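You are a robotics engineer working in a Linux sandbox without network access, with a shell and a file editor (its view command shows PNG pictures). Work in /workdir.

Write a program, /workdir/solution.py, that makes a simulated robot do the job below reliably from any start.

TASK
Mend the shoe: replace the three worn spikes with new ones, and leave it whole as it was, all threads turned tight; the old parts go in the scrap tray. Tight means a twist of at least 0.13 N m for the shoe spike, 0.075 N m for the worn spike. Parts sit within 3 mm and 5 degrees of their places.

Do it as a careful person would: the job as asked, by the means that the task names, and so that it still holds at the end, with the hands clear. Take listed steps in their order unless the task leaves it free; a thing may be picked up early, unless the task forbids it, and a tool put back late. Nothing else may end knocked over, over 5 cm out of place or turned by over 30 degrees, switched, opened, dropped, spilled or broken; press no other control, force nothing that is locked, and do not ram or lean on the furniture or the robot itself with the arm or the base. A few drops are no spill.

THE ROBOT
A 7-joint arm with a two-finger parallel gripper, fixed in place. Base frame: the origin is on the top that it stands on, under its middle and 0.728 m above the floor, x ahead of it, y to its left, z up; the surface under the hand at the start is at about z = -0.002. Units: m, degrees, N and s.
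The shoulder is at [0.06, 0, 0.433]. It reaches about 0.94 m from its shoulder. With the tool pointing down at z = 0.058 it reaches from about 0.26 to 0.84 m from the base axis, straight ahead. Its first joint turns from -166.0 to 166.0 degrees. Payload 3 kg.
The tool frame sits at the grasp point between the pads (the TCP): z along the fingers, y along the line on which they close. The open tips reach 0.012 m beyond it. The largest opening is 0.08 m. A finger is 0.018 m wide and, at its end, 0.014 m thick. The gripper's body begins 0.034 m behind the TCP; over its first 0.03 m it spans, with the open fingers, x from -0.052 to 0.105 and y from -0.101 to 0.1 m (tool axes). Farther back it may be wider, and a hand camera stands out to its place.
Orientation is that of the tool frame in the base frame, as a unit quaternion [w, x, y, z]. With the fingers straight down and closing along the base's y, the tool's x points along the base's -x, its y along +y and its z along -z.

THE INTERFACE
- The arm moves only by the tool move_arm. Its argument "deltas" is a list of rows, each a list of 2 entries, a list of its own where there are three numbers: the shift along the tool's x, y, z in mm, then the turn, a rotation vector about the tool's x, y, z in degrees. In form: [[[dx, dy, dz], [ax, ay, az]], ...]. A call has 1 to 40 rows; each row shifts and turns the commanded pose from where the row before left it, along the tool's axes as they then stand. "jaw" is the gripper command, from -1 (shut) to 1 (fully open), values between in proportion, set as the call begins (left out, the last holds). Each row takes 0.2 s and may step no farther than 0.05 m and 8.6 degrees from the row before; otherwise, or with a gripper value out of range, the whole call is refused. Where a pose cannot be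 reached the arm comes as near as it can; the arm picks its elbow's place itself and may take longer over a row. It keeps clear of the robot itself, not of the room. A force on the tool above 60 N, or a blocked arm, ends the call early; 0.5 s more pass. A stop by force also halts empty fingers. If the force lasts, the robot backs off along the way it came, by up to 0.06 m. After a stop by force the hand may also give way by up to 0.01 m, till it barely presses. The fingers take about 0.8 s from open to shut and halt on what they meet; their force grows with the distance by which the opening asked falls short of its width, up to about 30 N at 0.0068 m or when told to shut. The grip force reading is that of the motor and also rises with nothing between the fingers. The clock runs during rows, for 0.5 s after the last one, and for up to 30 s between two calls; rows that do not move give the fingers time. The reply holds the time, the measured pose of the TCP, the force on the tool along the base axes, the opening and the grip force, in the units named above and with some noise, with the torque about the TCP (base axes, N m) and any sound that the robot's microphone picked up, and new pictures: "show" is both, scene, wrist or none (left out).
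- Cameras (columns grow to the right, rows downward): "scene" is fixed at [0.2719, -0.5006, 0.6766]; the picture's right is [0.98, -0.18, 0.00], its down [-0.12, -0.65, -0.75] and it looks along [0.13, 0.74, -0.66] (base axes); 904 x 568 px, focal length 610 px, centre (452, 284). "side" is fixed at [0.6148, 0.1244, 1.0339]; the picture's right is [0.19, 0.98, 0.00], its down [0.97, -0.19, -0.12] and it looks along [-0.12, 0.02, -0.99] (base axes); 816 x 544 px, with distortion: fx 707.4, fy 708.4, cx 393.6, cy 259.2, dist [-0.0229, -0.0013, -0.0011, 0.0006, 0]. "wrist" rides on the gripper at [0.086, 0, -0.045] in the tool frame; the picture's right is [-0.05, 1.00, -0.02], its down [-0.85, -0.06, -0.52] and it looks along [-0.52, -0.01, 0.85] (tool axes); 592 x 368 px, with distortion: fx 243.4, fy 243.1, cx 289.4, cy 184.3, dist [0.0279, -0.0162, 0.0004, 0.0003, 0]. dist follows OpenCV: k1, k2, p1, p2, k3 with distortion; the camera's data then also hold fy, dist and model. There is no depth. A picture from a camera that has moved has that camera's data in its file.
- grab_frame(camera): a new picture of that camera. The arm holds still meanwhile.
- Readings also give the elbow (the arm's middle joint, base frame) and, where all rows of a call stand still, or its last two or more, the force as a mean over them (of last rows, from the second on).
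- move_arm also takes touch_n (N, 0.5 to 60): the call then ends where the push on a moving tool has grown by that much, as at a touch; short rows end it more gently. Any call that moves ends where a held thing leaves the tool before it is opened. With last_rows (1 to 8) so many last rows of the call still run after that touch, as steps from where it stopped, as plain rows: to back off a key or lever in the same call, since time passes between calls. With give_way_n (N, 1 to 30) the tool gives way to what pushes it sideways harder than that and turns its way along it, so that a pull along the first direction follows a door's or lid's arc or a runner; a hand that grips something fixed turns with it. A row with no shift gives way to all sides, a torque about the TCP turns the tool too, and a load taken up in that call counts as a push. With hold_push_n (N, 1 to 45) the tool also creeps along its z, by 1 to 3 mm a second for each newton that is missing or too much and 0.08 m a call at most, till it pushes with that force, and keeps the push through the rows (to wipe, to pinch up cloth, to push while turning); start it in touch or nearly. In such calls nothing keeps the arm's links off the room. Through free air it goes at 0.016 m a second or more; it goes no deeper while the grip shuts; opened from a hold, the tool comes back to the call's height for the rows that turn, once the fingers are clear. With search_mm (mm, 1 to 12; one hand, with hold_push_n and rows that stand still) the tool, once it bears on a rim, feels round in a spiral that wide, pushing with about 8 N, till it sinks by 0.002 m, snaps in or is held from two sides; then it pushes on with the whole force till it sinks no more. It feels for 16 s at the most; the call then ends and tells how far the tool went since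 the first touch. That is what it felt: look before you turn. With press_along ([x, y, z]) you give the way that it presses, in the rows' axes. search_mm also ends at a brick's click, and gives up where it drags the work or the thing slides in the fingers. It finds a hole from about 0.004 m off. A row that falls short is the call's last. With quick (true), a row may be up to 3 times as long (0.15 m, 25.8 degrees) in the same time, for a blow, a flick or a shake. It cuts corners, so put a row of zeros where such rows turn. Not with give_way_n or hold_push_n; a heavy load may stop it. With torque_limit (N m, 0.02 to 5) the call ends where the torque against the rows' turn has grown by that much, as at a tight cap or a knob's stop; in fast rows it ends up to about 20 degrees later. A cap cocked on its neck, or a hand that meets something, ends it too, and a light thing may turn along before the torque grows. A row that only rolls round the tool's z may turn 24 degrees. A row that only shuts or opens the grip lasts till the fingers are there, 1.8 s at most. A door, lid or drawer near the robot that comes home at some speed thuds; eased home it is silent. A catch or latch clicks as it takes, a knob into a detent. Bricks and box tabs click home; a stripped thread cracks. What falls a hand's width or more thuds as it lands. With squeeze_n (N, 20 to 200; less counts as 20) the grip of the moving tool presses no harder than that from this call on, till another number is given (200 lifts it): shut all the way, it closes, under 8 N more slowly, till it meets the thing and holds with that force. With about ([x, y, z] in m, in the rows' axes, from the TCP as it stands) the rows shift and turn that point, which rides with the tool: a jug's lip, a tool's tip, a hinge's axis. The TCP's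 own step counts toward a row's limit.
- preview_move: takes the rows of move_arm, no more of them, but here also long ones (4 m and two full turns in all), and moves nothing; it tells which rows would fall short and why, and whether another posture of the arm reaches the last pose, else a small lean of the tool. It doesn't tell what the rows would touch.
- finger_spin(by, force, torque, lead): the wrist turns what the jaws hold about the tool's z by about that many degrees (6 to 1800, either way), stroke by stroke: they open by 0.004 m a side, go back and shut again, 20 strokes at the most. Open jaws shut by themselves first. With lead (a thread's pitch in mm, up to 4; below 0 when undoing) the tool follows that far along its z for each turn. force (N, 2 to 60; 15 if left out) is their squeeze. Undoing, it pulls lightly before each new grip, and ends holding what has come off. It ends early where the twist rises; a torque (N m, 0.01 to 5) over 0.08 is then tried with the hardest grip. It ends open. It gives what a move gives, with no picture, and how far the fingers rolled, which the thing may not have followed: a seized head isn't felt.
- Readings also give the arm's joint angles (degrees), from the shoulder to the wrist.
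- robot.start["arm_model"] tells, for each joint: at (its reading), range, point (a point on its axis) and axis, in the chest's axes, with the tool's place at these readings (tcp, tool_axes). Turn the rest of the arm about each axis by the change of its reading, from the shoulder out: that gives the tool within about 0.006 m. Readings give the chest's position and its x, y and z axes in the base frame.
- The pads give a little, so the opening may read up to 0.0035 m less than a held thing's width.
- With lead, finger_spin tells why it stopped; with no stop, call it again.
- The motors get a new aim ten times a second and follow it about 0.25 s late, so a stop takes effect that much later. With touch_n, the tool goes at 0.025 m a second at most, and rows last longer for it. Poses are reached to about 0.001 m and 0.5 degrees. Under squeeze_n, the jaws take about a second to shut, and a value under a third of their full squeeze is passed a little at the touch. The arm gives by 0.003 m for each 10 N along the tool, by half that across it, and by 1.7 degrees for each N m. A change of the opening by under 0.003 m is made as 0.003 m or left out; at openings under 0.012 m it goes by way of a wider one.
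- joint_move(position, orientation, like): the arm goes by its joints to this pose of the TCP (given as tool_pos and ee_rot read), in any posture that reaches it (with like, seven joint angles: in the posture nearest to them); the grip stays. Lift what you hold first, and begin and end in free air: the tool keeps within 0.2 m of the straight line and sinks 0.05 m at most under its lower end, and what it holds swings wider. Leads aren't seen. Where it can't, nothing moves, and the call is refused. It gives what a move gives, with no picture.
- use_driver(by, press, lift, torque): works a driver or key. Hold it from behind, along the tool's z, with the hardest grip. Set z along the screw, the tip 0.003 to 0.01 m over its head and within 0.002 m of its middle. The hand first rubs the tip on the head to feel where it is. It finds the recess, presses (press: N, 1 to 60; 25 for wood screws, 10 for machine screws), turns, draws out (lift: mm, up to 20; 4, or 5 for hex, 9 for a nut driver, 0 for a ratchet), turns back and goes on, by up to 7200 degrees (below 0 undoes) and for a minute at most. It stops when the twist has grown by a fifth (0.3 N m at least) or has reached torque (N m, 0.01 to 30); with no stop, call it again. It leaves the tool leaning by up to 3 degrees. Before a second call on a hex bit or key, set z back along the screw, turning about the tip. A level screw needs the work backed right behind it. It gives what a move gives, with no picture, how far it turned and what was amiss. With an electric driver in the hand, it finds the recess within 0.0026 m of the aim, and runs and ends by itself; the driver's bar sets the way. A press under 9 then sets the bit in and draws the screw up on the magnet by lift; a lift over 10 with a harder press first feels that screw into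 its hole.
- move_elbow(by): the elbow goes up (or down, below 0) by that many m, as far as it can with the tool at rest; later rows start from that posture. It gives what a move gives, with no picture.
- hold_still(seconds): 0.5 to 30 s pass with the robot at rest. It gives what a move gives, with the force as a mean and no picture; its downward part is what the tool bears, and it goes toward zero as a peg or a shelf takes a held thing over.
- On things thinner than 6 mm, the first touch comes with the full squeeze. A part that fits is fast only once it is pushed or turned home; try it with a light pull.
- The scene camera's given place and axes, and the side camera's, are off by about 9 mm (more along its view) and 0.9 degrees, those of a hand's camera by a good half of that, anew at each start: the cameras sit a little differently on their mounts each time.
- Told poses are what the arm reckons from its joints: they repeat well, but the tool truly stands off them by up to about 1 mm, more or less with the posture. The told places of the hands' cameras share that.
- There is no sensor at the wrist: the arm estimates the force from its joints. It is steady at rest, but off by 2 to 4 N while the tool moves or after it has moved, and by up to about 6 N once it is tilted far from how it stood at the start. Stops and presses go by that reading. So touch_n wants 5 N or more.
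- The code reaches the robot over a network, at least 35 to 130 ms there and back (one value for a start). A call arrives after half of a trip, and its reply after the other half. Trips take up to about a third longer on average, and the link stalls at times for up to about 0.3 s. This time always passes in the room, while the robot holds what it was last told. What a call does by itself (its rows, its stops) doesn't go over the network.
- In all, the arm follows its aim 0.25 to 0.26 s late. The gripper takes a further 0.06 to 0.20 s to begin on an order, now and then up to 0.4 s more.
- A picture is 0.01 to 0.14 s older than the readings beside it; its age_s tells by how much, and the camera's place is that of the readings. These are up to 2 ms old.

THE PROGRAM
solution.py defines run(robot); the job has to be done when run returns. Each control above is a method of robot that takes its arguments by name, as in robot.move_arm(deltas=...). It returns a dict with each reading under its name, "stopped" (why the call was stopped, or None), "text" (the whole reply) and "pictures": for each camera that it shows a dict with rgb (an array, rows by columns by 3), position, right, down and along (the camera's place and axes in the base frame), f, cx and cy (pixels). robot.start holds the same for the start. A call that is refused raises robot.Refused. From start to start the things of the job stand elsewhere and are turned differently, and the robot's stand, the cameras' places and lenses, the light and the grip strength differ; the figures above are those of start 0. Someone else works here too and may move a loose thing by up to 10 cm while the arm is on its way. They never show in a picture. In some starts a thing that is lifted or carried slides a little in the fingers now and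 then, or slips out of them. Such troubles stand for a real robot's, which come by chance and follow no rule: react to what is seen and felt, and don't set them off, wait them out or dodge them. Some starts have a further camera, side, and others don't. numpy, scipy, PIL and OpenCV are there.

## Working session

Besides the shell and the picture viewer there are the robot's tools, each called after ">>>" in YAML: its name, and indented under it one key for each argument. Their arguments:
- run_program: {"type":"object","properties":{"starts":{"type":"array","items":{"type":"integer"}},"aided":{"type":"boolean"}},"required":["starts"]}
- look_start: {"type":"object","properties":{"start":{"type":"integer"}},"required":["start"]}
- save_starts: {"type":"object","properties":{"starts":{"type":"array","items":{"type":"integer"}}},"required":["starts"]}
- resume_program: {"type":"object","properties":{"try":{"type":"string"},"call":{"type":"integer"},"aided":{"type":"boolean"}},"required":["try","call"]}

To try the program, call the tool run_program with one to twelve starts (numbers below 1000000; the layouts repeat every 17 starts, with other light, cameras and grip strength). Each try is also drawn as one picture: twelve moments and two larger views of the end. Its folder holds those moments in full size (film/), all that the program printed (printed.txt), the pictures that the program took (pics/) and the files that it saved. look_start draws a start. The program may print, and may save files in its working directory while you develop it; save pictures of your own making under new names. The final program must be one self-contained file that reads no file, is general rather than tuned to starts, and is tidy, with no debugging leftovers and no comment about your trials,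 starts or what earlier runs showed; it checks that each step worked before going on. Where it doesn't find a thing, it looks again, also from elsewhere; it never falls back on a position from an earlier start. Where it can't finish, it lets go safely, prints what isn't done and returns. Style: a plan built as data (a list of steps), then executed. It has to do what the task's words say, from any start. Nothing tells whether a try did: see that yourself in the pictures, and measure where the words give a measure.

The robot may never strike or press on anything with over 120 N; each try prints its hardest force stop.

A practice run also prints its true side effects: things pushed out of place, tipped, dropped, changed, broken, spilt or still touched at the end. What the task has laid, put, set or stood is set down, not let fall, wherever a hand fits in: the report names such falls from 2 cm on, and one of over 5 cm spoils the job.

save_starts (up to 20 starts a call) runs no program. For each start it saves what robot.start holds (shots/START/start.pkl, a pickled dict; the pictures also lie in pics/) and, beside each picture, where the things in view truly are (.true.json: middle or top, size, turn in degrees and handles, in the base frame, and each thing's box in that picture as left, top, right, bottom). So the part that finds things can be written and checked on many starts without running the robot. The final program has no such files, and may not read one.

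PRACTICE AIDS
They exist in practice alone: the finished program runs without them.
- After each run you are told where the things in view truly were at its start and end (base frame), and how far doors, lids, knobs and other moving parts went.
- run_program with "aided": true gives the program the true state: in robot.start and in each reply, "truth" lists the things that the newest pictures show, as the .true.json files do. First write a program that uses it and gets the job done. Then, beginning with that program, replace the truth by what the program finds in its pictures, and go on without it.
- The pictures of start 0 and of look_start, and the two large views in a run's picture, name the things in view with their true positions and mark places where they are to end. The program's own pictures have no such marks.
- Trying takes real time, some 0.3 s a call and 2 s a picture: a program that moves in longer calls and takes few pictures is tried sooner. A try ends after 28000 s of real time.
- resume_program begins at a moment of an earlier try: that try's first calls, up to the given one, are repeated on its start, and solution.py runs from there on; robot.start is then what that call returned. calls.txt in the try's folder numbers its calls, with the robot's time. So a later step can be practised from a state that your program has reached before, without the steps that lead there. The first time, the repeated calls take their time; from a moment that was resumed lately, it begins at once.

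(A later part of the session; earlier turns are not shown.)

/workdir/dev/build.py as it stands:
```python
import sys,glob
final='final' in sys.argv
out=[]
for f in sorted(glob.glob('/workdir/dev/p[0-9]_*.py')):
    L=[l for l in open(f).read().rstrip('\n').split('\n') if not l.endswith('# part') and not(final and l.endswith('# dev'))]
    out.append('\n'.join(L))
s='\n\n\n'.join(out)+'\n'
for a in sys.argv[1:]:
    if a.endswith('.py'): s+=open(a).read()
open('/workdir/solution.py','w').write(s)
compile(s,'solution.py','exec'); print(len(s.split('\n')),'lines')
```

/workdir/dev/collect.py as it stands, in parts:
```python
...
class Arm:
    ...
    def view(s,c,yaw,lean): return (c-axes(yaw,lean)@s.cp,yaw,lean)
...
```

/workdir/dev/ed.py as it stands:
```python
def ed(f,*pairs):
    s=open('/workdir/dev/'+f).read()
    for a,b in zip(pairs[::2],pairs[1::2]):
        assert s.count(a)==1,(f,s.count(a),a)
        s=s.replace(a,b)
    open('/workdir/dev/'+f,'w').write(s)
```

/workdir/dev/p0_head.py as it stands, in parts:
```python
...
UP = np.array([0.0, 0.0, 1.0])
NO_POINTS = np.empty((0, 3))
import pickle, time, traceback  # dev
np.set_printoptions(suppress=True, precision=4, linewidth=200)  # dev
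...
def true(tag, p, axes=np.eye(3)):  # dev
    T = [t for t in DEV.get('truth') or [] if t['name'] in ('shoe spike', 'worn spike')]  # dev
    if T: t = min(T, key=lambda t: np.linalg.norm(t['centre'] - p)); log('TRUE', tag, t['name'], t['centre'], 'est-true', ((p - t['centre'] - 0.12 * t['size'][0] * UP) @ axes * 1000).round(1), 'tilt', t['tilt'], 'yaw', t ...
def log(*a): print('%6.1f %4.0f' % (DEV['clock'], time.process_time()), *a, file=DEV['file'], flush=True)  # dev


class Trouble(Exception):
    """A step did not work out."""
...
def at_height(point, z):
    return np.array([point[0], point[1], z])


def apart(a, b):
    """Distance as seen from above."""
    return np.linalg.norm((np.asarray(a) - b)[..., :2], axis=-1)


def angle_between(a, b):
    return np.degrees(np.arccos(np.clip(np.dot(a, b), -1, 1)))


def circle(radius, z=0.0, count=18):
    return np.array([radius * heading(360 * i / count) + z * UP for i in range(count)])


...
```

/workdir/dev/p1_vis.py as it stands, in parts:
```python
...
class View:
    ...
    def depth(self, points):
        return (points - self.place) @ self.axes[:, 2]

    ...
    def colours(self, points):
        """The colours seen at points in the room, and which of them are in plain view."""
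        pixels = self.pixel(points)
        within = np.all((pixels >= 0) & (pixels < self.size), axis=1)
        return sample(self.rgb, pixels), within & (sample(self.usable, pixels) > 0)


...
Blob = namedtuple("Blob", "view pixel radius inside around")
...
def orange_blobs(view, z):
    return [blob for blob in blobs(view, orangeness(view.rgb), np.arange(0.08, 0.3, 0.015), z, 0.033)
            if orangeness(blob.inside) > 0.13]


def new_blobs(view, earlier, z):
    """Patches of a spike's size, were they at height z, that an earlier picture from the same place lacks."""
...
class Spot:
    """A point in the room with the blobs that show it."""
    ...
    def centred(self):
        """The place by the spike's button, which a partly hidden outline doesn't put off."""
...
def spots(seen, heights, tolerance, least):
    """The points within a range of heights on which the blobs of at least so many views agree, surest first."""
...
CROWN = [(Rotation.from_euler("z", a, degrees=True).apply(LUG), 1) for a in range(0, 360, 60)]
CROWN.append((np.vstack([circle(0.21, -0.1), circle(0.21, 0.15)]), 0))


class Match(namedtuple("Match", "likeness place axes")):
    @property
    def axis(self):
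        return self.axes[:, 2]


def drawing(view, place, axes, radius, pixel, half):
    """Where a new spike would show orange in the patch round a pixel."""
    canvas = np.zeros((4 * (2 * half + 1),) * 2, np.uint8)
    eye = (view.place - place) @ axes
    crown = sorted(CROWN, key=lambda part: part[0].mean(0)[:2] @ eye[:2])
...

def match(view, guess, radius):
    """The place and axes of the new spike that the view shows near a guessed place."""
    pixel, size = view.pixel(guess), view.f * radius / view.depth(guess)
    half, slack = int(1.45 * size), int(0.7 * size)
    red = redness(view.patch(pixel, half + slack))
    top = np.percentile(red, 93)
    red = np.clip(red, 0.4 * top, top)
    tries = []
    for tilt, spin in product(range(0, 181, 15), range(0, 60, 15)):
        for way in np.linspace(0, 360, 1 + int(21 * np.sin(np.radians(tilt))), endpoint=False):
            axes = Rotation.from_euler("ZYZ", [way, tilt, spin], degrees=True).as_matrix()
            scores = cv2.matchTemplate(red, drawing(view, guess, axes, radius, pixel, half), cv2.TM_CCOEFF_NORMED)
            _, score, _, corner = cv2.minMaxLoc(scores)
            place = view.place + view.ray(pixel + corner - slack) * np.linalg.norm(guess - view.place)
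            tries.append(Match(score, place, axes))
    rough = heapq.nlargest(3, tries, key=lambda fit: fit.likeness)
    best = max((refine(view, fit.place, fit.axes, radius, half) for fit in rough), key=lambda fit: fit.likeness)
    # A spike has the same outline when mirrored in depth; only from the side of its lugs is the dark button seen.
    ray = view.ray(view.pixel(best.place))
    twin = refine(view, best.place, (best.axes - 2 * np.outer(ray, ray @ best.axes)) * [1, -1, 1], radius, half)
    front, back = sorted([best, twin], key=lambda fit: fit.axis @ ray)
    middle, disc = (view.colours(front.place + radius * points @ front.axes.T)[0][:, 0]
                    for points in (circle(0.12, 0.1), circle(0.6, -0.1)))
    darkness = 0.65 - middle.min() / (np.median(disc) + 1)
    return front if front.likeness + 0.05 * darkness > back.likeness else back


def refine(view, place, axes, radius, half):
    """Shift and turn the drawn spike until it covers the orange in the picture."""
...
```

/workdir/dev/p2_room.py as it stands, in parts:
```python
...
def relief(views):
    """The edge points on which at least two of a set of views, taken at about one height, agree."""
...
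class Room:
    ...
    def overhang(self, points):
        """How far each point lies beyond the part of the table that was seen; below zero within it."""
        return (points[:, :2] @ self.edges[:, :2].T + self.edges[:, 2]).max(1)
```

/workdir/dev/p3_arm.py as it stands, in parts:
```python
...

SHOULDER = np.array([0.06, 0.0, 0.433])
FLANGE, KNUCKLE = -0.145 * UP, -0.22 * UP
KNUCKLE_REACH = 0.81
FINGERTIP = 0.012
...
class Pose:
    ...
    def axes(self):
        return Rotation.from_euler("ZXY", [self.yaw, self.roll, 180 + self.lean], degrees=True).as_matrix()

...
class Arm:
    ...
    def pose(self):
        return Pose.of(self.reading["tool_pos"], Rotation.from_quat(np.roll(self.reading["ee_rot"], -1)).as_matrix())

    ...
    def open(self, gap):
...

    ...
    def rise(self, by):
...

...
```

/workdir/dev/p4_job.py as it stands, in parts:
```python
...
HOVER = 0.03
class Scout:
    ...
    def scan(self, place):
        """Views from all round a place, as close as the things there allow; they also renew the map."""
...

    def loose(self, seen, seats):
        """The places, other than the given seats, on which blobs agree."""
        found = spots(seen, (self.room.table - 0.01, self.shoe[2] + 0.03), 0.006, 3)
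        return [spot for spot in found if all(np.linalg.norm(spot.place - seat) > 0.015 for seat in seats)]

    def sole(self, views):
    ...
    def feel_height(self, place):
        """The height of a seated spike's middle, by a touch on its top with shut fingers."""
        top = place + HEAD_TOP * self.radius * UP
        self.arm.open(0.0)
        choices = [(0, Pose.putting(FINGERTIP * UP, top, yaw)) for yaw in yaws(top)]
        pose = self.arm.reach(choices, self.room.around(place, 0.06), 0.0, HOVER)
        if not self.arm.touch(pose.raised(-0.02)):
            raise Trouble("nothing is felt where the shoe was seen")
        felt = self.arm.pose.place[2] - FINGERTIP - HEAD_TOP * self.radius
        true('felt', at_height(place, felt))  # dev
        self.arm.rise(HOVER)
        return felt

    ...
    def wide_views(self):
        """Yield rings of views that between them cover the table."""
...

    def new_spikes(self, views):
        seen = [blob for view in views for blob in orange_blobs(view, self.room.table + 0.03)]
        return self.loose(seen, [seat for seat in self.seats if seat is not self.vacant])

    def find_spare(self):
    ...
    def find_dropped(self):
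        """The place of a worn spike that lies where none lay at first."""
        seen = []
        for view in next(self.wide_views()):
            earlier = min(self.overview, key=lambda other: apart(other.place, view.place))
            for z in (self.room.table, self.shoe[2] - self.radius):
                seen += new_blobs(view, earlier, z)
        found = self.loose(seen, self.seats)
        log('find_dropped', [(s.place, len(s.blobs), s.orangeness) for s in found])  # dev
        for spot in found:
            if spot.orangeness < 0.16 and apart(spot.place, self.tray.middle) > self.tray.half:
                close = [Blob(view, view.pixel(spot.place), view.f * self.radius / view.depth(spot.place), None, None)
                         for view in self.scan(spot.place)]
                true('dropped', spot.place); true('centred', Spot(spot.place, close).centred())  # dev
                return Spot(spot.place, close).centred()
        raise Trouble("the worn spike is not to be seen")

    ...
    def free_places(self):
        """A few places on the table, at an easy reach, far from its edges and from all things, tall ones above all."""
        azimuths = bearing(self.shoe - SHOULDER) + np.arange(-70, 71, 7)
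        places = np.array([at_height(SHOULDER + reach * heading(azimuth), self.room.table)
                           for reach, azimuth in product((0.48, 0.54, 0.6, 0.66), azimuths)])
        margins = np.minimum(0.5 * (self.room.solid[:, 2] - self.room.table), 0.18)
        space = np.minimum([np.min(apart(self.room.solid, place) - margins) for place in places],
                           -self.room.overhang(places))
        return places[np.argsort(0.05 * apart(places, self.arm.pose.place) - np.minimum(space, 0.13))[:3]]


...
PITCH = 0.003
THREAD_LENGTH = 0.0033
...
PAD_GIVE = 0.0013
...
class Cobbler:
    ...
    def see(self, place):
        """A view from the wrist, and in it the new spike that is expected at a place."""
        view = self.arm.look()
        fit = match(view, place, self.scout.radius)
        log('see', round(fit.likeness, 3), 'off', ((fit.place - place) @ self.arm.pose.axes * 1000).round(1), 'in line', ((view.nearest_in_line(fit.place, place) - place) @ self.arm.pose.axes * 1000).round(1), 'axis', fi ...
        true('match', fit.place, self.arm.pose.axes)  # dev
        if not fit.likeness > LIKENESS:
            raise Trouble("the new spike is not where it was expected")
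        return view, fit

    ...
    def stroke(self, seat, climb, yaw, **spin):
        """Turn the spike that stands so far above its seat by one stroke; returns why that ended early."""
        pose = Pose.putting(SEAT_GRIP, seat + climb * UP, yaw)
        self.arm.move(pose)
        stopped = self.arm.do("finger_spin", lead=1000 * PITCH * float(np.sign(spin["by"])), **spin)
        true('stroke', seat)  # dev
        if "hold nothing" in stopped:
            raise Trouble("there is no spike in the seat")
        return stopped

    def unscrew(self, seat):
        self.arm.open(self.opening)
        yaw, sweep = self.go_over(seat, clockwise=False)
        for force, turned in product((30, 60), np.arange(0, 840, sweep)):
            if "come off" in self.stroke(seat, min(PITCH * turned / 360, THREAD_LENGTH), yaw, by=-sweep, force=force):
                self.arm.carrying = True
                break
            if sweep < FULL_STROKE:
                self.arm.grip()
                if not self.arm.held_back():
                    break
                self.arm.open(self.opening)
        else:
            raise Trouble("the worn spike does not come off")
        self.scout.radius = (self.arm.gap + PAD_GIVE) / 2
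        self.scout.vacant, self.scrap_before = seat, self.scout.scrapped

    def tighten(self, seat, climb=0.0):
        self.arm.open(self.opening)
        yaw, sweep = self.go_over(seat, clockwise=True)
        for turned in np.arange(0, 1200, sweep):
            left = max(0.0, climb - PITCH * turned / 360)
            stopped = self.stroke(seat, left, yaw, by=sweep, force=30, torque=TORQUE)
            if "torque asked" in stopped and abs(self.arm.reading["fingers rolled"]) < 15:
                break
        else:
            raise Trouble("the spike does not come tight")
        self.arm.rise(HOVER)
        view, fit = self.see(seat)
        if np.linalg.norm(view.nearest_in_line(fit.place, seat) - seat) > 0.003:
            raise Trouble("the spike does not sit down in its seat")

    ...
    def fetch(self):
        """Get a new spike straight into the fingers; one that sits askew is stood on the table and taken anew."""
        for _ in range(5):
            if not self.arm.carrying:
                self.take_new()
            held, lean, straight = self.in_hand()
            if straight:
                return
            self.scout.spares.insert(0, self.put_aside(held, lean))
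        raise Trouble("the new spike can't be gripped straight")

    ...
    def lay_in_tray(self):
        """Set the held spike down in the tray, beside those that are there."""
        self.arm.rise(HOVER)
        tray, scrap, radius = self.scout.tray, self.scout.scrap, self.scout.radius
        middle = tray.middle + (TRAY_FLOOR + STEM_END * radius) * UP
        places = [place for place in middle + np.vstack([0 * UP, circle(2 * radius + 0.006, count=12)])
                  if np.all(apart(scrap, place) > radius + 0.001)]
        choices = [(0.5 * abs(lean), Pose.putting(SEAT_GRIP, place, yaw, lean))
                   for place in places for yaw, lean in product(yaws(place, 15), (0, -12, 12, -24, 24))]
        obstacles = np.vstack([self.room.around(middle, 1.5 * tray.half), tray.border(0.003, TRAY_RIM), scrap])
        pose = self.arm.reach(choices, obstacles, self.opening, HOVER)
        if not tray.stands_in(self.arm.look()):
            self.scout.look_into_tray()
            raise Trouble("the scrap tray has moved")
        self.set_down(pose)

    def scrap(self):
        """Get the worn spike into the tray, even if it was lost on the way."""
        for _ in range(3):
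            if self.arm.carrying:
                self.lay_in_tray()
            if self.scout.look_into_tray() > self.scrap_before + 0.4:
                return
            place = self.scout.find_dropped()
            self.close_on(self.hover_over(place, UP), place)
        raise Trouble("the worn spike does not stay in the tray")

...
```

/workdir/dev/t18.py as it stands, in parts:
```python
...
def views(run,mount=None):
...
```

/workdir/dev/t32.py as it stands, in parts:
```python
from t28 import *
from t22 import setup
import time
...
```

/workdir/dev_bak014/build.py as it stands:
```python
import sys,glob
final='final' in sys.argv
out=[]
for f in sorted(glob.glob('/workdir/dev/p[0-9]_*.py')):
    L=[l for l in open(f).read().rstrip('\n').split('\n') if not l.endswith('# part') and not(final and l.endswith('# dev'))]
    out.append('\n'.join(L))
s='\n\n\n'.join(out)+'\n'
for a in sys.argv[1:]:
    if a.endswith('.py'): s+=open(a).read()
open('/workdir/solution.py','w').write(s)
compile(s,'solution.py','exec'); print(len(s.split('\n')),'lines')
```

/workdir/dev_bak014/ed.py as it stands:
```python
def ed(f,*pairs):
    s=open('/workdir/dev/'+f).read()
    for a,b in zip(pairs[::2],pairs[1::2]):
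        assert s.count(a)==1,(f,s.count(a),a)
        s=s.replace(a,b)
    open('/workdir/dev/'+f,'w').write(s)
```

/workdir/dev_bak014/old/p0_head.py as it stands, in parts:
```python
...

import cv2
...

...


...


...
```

View /workdir/view/m.png

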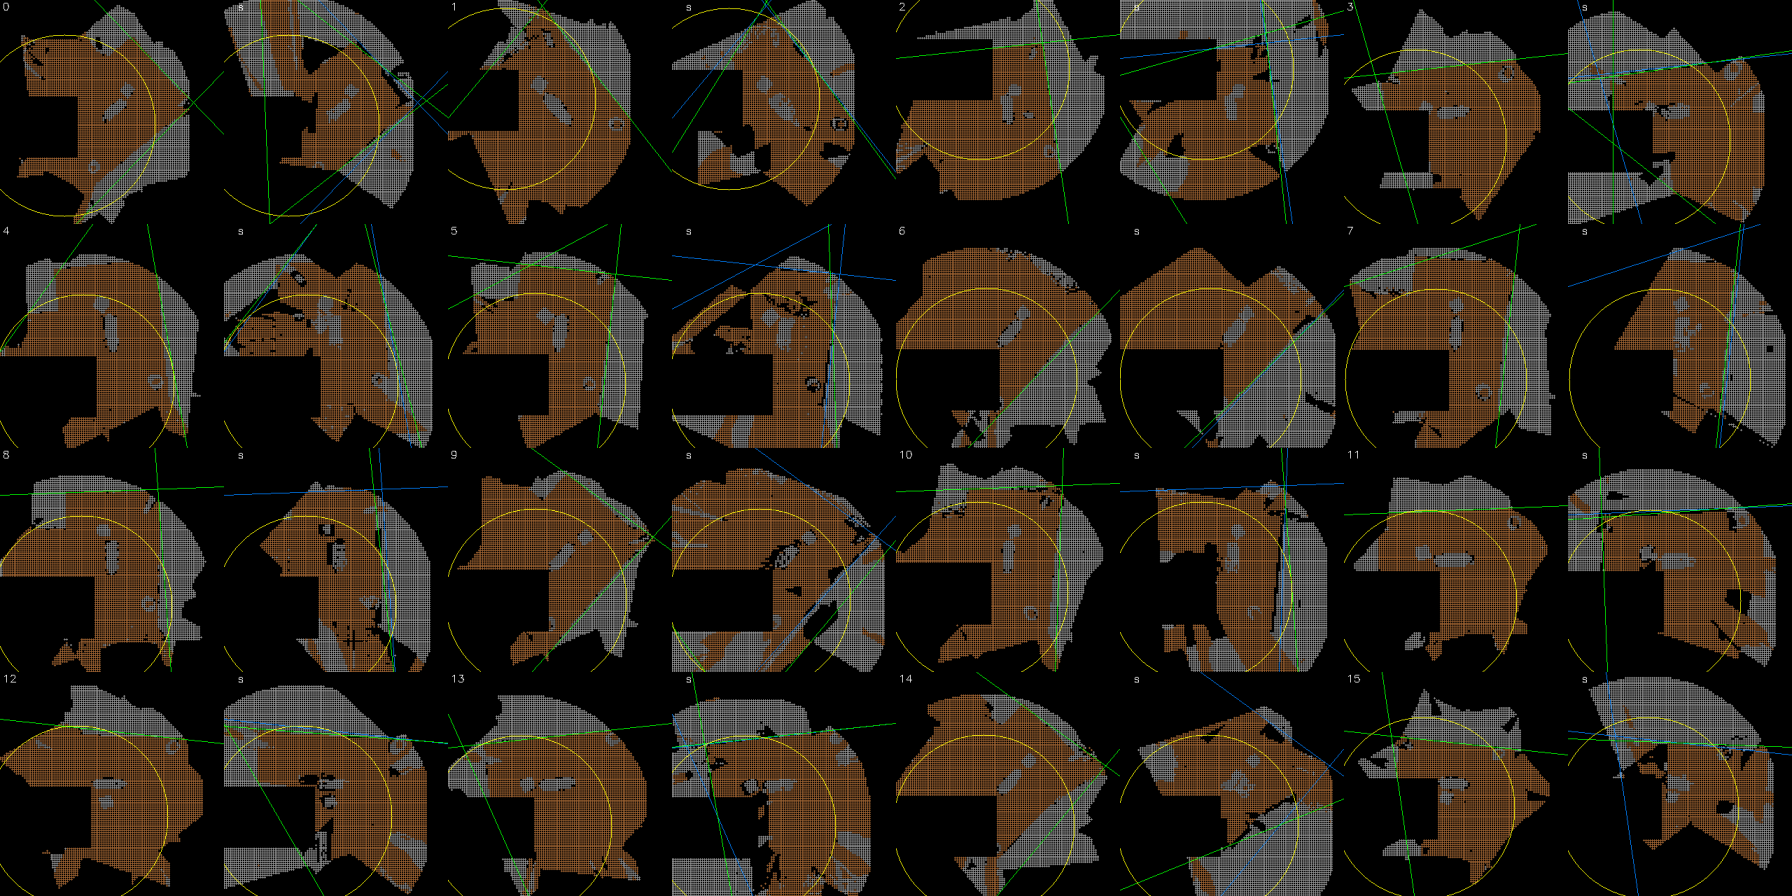

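```bash
cd /workdir/dev; cat > /tmp/e.py <<'E'
from ed import ed
ed('p3_arm.py','SHOULDER = np.array([0.06, 0.0, 0.433])\n','')
ed('p0_head.py','NO_POINTS = np.empty((0, 3))\n','SHOULDER = np.array([0.06, 0.0, 0.433])\nNO_POINTS = np.empty((0, 3))\n')
E
PYTHONPATH=. python /tmp/e.py; sed -i 's/^from t22 import setup/from t22 import setup, Scout, Cobbler/' t32.py; python t32.py
```

```text
013_start0 4729 9593 1.1 | 017_start1 5877 14517 1.0 | 014_start2 6164 12758 1.3 | 017_start3 6160 14906 2.1 | 013_start4 5426 11249 1.0 | 013_start5 5166 12437 1.2 | 014_start6 4731 13439 1.2 | 014_start7 4825 13789 1.2 | 014_start8 5302 11844 1.0 | 017_start9 4655 12250 0.9 | 014_start10 6473 14074 1.0 | 017_start11 3838 13013 1.8 | 017_start12 6033 13621 2.1 | 014_start13 5729 12983 1.2 | 014_start14 4746 11154 1.1 | 017_start15 6187 12361 1.5 | 
```

View /workdir/view/m.png

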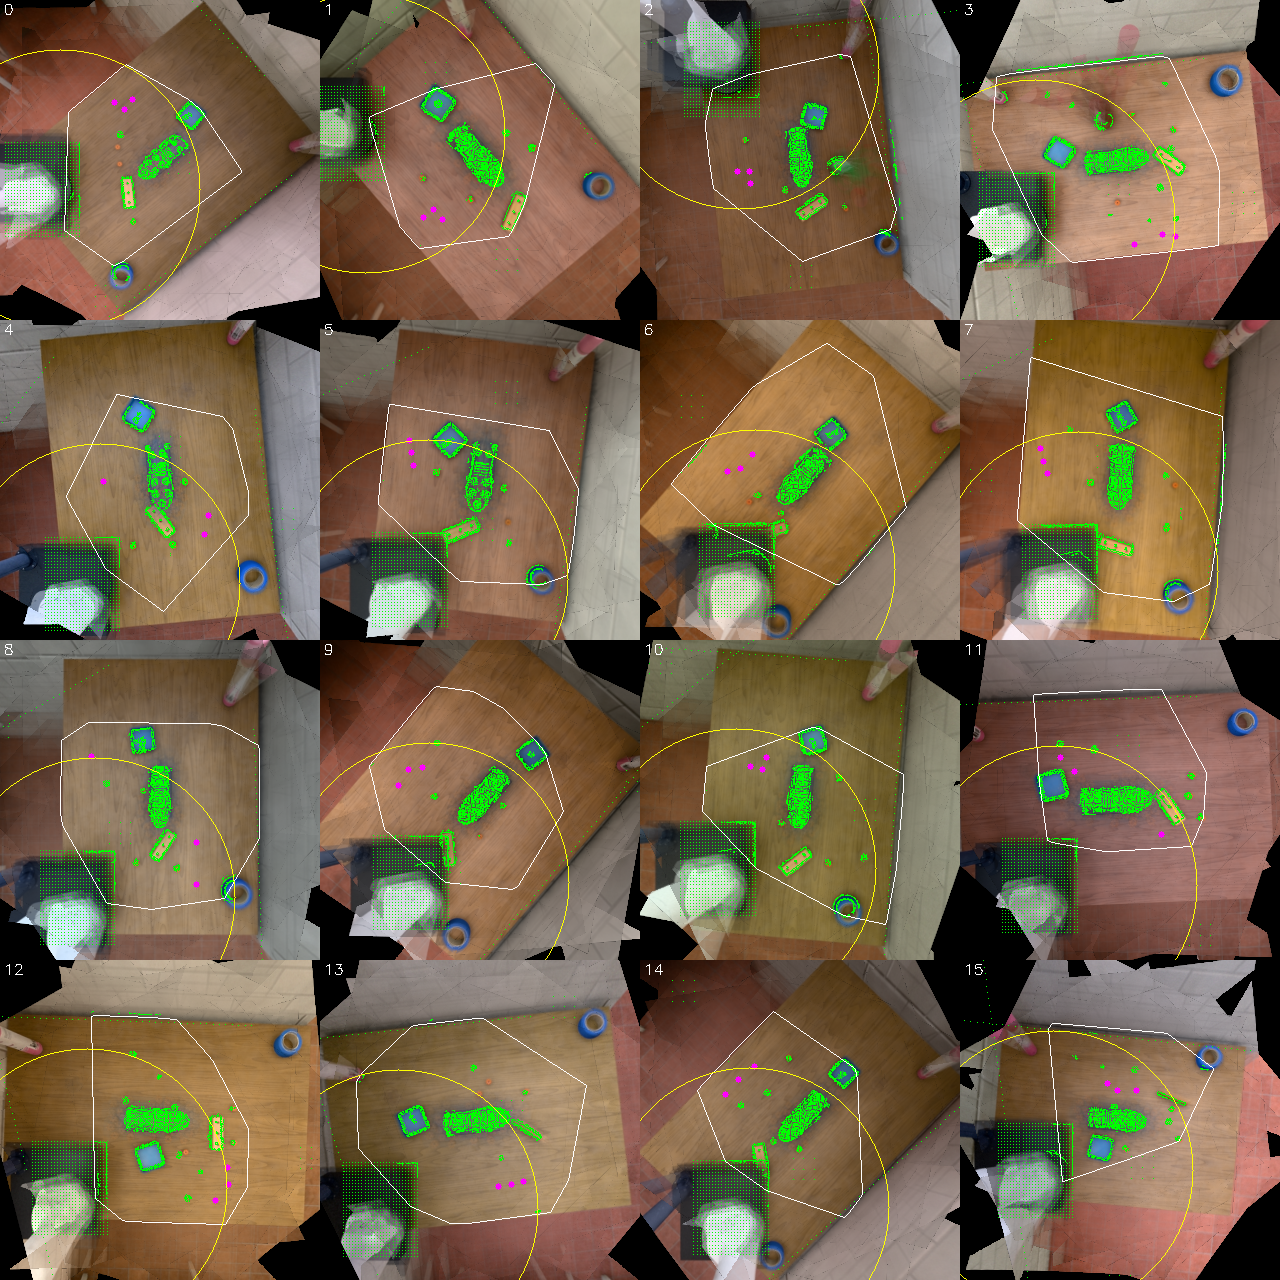

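```bash
cd /workdir/dev; cat > t33.py <<'E'
from t28 import *
import re, p1_vis
def twins(view, guess, radius):
    pixel, size = view.pixel(guess), view.f * radius / view.depth(guess); half=int(1.45*size)
    best=match(view,guess,radius)
    ray = view.ray(view.pixel(best.place))
    twin = refine(view, best.place, (best.axes - 2 * np.outer(ray, ray @ best.axes)) * [1, -1, 1], radius, half)
    front, back = sorted([best, twin], key=lambda fit: fit.axis @ ray)
    middle, disc = (view.colours(front.place + radius * points @ front.axes.T)[0][:, 0] for points in (circle(0.12, 0.1), circle(0.6, -0.1)))
    return best,front,back,0.65 - middle.min() / (np.median(disc) + 1),angle_between(front.axis,-ray)
for run in sys.argv[1:]:
    V,R=views(run); L=open(f'../runs/{run}/log.txt').read().split('\n')
    for i,l in enumerate(L):
        if ' see ' in l and 'picture' in L[i-1] and 'TRUE' in L[i+1]:
            n=int(L[i-1].split()[-1]); v=V[n]
            m=re.search(r'spike \[(.*?)\].*tilt (\S+)',L[i+1]); c=np.array([float(x) for x in m[1].split(',')]); tilt=float(m[2])
            if v.last['grip_force']>10 or tilt<5: continue
            b,f,k,dk,ang=twins(v,c,R['radius'])
            print(run[9:],l[:6],n,'true',round(tilt),'got',round(angle_between(b.axis,UP)),'front %d %.3f back %d %.3f dark %.2f ang %d'%(angle_between(f.axis,UP),f.likeness,angle_between(k.axis,UP),k.likeness,dk,ang),'lean',round(v.pose.lean),'<<<' if abs(tilt-angle_between(b.axis,UP))>10 else '')
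E
(python t33.py 017_start11 017_start1 017_start12 > /tmp/a.txt & python t33.py 017_start3 017_start9 017_start15 > /tmp/b.txt; wait); cat /tmp/a.txt /tmp/b.txt | wc -l;  cat /tmp/a.txt /tmp/b.txt | grep '<<<'; cat /tmp/a.txt | head -30
```

```text
41
11  817.9 111 true 28 got 63 front 24 0.985 back 62 0.967 dark -0.51 ang 72 lean -5 <<<
12  586.3 93 true 180 got 169 front 11 0.952 back 169 0.998 dark -0.43 ang 1 lean 45 <<<
3  506.4 69 true 90 got 131 front 87 0.978 back 131 0.974 dark -0.36 ang 71 lean 40 <<<
3  528.6 70 true 90 got 124 front 85 0.981 back 124 0.973 dark -0.60 ang 73 lean 45 <<<
11  484.1 75 true 180 got 174 front 87 0.927 back 174 0.988 dark -0.30 ang 39 lean 0 
11  490.2 76 true 180 got 176 front 31 0.931 back 175 0.978 dark -0.15 ang 7 lean 30 
11  626.4 93 true 90 got 85 front 84 0.972 back 92 0.982 dark 0.48 ang 85 lean 0 
11  643.1 94 true 90 got 94 front 62 0.953 back 94 0.985 dark 0.39 ang 75 lean 45 
11  707.8 102 true 28 got 27 front 26 0.973 back 62 0.946 dark 0.51 ang 70 lean -5 
11  728.7 103 true 28 got 28 front 28 0.965 back 154 0.920 dark 0.42 ang 8 lean 30 
11  817.9 111 true 28 got 63 front 24 0.985 back 62 0.967 dark -0.51 ang 72 lean -5 <<<
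11  842.6 112 true 28 got 24 front 24 0.990 back 163 0.944 dark 0.55 ang 10 lean 45 
11  860.1 113 true 28 got 26 front 26 0.987 back 167 0.936 dark 0.54 ang 13 lean 45 
11  911.7 121 true 28 got 27 front 27 0.964 back 59 0.947 dark 0.51 ang 75 lean 0 
11  915.8 122 true 28 got 26 front 26 0.973 back 62 0.949 dark 0.54 ang 74 lean 0 
11 1064.6 146 true 18 got 17 front 17 0.966 back 36 0.950 dark 0.50 ang 79 lean -25 
11 1086.1 147 true 18 got 18 front 17 0.971 back 33 0.934 dark 0.47 ang 81 lean -25 
11 1155.7 155 true 29 got 28 front 27 0.981 back 68 0.933 dark 0.55 ang 67 lean 0 
11 1166.4 156 true 29 got 24 front 23 0.975 back 103 0.940 dark 0.58 ang 51 lean 25 
12  560.8 92 true 180 got 173 front 88 0.939 back 172 0.994 dark -0.39 ang 39 lean -5 
12  586.3 93 true 180 got 169 front 11 0.952 back 169 0.998 dark -0.43 ang 1 lean 45 <<<
12  646.1 101 true 90 got 88 front 87 0.978 back 117 0.964 dark 0.46 ang 70 lean 0 
12  700.6 114 true 90 got 93 front 73 0.960 back 92 0.989 dark 0.33 ang 77 lean 0 
12  716.4 115 true 90 got 96 front 66 0.972 back 96 0.976 dark -0.32 ang 77 lean 45 
12  772.7 123 true 28 got 24 front 24 0.976 back 69 0.965 dark 0.38 ang 70 lean 0 
12  776.8 124 true 28 got 24 front 23 0.977 back 106 0.950 dark 0.52 ang 49 lean 25 
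12  855.3 139 true 180 got 174 front 77 0.940 back 174 0.995 dark -0.34 ang 33 lean 0 
12  871.5 140 true 180 got 178 front 12 0.949 back 178 0.999 dark -0.39 ang 2 lean 45 
12  928.7 148 true 90 got 93 front 17 0.944 back 93 0.996 dark -0.30 ang 38 lean 0 
12  944.0 149 true 90 got 95 front 65 0.957 back 95 0.981 dark 0.44 ang 76 lean 45 
```

```bash
cd /workdir/dev; cat > t34.py <<'E'
from t28 import *
import re
for run in ['017_start%d'%s for s in (1,3,9,11,12,15)]:
    V,R=views(run); L=open(f'../runs/{run}/log.txt').read().split('\n'); last=0; r=R['radius']; sz=np.mean(R['seats'],0)[2]
    for i,l in enumerate(L):
        if '. picture' in l: last=int(l.split()[-1])
        if 'TRUE dropped' in l:
            m=re.search(r'spike \[(.*?)\] est-true \[(.*?)\] tilt (\S+)',l); c=np.array([float(x) for x in m[1].split(',')]); e=np.array([float(x) for x in m[2].split()])/1000
            p=c+e+0.0027*UP; vs=[v for v in V[last-5:last+1] if abs(v.place[2]-V[last].place[2])<0.02]
            P=relief(vs); sup=R['table'] if p[2]<sz/2 else sz-0.43*r
            N=P[(apart(P,p)<1.8*r)&(P[:,2]>sup+0.003)&(P[:,2]<sup+2.5*r)]
            print(run[9:],l[:6],l.split()[4],'tilt',m[3],'z',round(c[2],3),'err',(e*1000).round(),len(vs),len(N),((np.percentile(N,[5,95],0).mean(0)-c)*1000).round(1) if len(N) else '',L[i+1].split('est-true')[1][:22])
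E
python t34.py
```

```text
1  369.0 worn tilt 180 z 0.151 err [  2.  -5. -12.] 6 983 [ 2.2 -4.7  5.3]  [-1.1 -1.2 -5.9] tilt
3  304.9 worn tilt 0 z 0.003 err [-0. -0. -7.] 4 0   [-0.2 -0.2  0.9] tilt
3  367.0 worn tilt 0 z 0.003 err [  0.   2. -10.] 4 177 [-3.4 -5.7  0.9]  [0.3 0.5 0.1] tilt 0 
9  311.5 worn tilt 28 z 0.14 err [  0.  -0. -10.] 6 1168 [-0.  -0.2  3.6]  [-0.2 -1.  -0.3] tilt
9  394.0 worn tilt 180 z 0.001 err [  2.  -2. -11.] 6 637 [0.7 0.2 1.8]  [ -0.1   1.7 -11.9] t
11  277.2 worn tilt 0 z 0.152 err [  4.  -0. -34.] 6 1074 [-0.8  0.   5. ]  [  6.1  -6.1 -28.8] t
11  346.0 worn tilt 0 z 0.152 err [  6.   3. -33.] 6 1044 [-1.1  0.2  4.8]  [  6.3   3.1 -32.8] t
12  277.2 worn tilt 0 z 0.141 err [ -0.   0. -20.] 5 909 [-1.4 -1.2  4.2]  [ -0.1   0.5 -19.5] t
12  333.1 worn tilt 0 z 0.141 err [  1.  -0. -16.] 5 747 [ 0.4 -0.8  4.2]  [ 0.4 -0.1 -2.1] tilt
12  395.3 shoe tilt 0 z 0.141 err [-15.   8.  15.] 5 353 [-1.2  1.6  5.1]  [-15.3   8.2  14.8] t
15  288.8 worn tilt 180 z 0.004 err [ -0.   2. -16.] 6 533 [1.2 0.9 3. ]  [  0.2   1.2 -14.6] t
15  365.2 worn tilt 148 z 0.009 err [  4.  -4. -11.] 6 335 [ 4.4 -4.1 -0.1]  [ 1.  -1.9 -6.1] tilt
15  440.9 worn tilt 148 z 0.009 err [ 1. -2. -7.] 6 398 [ 0.5 -1.9  0.3]  [ 1.2 -1.5 -6.8] tilt
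```

```bash
cd /workdir/dev; cat > /tmp/e.py <<'E'
from ed import ed
ed('p1_vis.py','''def match(view, guess, radius):
    """The place and axes of the new spike that the view shows near a guessed place."""''','''def match(view, guess, radius, resting):
    """The place and axes of the new spike, resting or held, that the view shows near a guessed place."""''',
'''    return front if front.likeness + 0.05 * darkness > back.likeness else back
''','''    lead = front.likeness - back.likeness + 0.05 * darkness - 0.002 * resting * (front.unsteadiness - back.unsteadiness)
    return front if lead > 0 else back
''',
'''        return self.axes[:, 2]

''','''        return self.axes[:, 2]

    @property
    def unsteadiness(self):
        return min(25, *np.abs(angle_between(self.axis, UP) - np.array(RESTING_TILTS)))

''',
'''CROWN.append((np.vstack([circle(0.21, -0.1), circle(0.21, 0.15)]), 0))
''','''CROWN.append((np.vstack([circle(0.21, -0.1), circle(0.21, 0.15)]), 0))
# A spike rests on its stem, on stem and rim, on its side or on its lugs.
RESTING_TILTS = 0, 28, 90, 180
''')
ed('p4_job.py','fit = match(view, place, self.scout.radius)','fit = match(view, place, self.scout.radius, resting=not self.arm.carrying)',
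'''    def loose(self, seen, seats):
        """The places, other than the given seats, on which blobs agree."""
        found = spots(seen, (self.room.table - 0.01, self.shoe[2] + 0.03), 0.006, 3)
        return [spot for spot in found if all(np.linalg.norm(spot.place - seat) > 0.015 for seat in seats)]
''','''    def loose(self, seen):
        """The places, other than the filled seats, on which blobs agree."""
        filled = np.array([seat for seat in self.seats if seat is not self.vacant])
        return [spot for spot in spots(seen, (self.room.table - 0.02, self.shoe[2] + 0.03), 0.006, 3)
                if apart(filled, spot.place).min() > 1.6 * self.radius]
''',
'''        seen = [blob for view in views for blob in orange_blobs(view, self.room.table + 0.03)]
        return self.loose(seen, [seat for seat in self.seats if seat is not self.vacant])
''','''        return self.loose([blob for view in views for blob in orange_blobs(view, self.room.table + 0.03)])
''',
'''        found = self.loose(seen, self.seats)
''','''        found = self.loose(seen)
''',
'''                close = [Blob(view, view.pixel(spot.place), view.f * self.radius / view.depth(spot.place), None, None)
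                         for view in self.scan(spot.place)]
                true('dropped', spot.place); true('centred', Spot(spot.place, close).centred())  # dev
                return Spot(spot.place, close).centred()
''','''                self.scan(spot.place)
                true('dropped', spot.place)  # dev
                return at_height(spot.place, levels[np.abs(levels - spot.place[2]).argmin()] + 0.7 * self.radius)
''',
'''        seen = []
        for view in next(self.wide_views()):
''','''        levels, seen = np.array([self.room.table, self.shoe[2] - 0.5 * self.radius]), []
        for view in next(self.wide_views()):
''',
'''            for z in (self.room.table, self.shoe[2] - self.radius):
                seen += new_blobs(view, earlier, z)
''','''            seen += [blob for z in levels for blob in new_blobs(view, earlier, z)]
''',
'''        if "hold nothing" in stopped:
            raise Trouble("there is no spike in the seat")
        return stopped
''','''        return stopped
''',
'''            if "come off" in self.stroke(seat, min(PITCH * turned / 360, THREAD_LENGTH), yaw, by=-sweep, force=force):
                self.arm.carrying = True
                break
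''','''            stopped = self.stroke(seat, min(PITCH * turned / 360, THREAD_LENGTH), yaw, by=-sweep, force=force)
            if "come off" in stopped or "hold nothing" in stopped:
                self.arm.carrying = "come off" in stopped
                break
''',
'''        self.scout.radius = (self.arm.gap + PAD_GIVE) / 2
        self.scout.vacant, self.scrap_before = seat, self.scout.scrapped
''','''        if self.arm.carrying:
            self.scout.radius, self.scout.vacant = (self.arm.gap + PAD_GIVE) / 2, seat
            self.scrap_before = self.scout.scrapped
        self.arm.rise(HOVER)
        if self.scout.vacant is not seat:
            raise Trouble("the fingers find no spike in the seat")
''',
'''            if "torque asked" in stopped and''','''            if "hold nothing" in stopped:
                raise Trouble("the fingers find no spike in the seat")
            if "torque asked" in stopped and''',
'''        self.arm.rise(HOVER)
        tray, scrap, radius =''','''        tray, scrap, radius =''',
'''        for _ in range(5):
            if not self.arm.carrying:''','''        for _ in range(8):
            if not self.arm.carrying:''',
'''                           -self.room.overhang(places))''','''                           -0.8 * self.room.overhang(places))''')
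E
PYTHONPATH=. python /tmp/e.py; python build.py; grep -h -o "hold nothing.*" ../runs/*/log.txt | sort | uniq -c | head -3; grep -h "come off" ../runs/014_start8/log.txt | head -2 | cut -c1-400
```

```text
1555 lines
 183.4   59    ! finger_spin {'lead': -3.0, 'by': -120.0, 'force': 30} [0.3395, 0.57, 0.1525] [110.  -0.  -0.] 0.0203 [0.2, -1.1, 0.3] -0.11 [37, 43, 28, 106, -30, 39, -91] fingers rolled: -120.0 stopped: it has come off its thread and is still held
 409.7   71    ! finger_spin {'lead': -3.0, 'by': -120.0, 'force': 30} [0.3874, 0.4516, 0.1514] [110.   0.   0.] 0.0203 [-0.6, 0.0, -1.2] -0.22 [21, 35, 31, 123, -35, 31, -86] fingers rolled: -120.0 stopped: it has come off its thread and is still held
```

```bash
cd /workdir/dev; cat > /tmp/e.py <<'E'
from ed import ed
ed('p4_job.py','''        if self.arm.carrying:
            self.scout.radius, self.scout.vacant = (self.arm.gap + PAD_GIVE) / 2, seat
            self.scrap_before = self.scout.scrapped
        self.arm.rise(HOVER)
        if self.scout.vacant is not seat:
            raise Trouble("the fingers find no spike in the seat")
''','''        if self.arm.carrying:
            self.scout.radius = (self.arm.gap + PAD_GIVE) / 2
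        self.scout.vacant, self.scrap_before = seat, self.scout.scrapped
        self.arm.rise(HOVER)
''')
E
PYTHONPATH=. python /tmp/e.py; python build.py
```

```text
1553 lines
```

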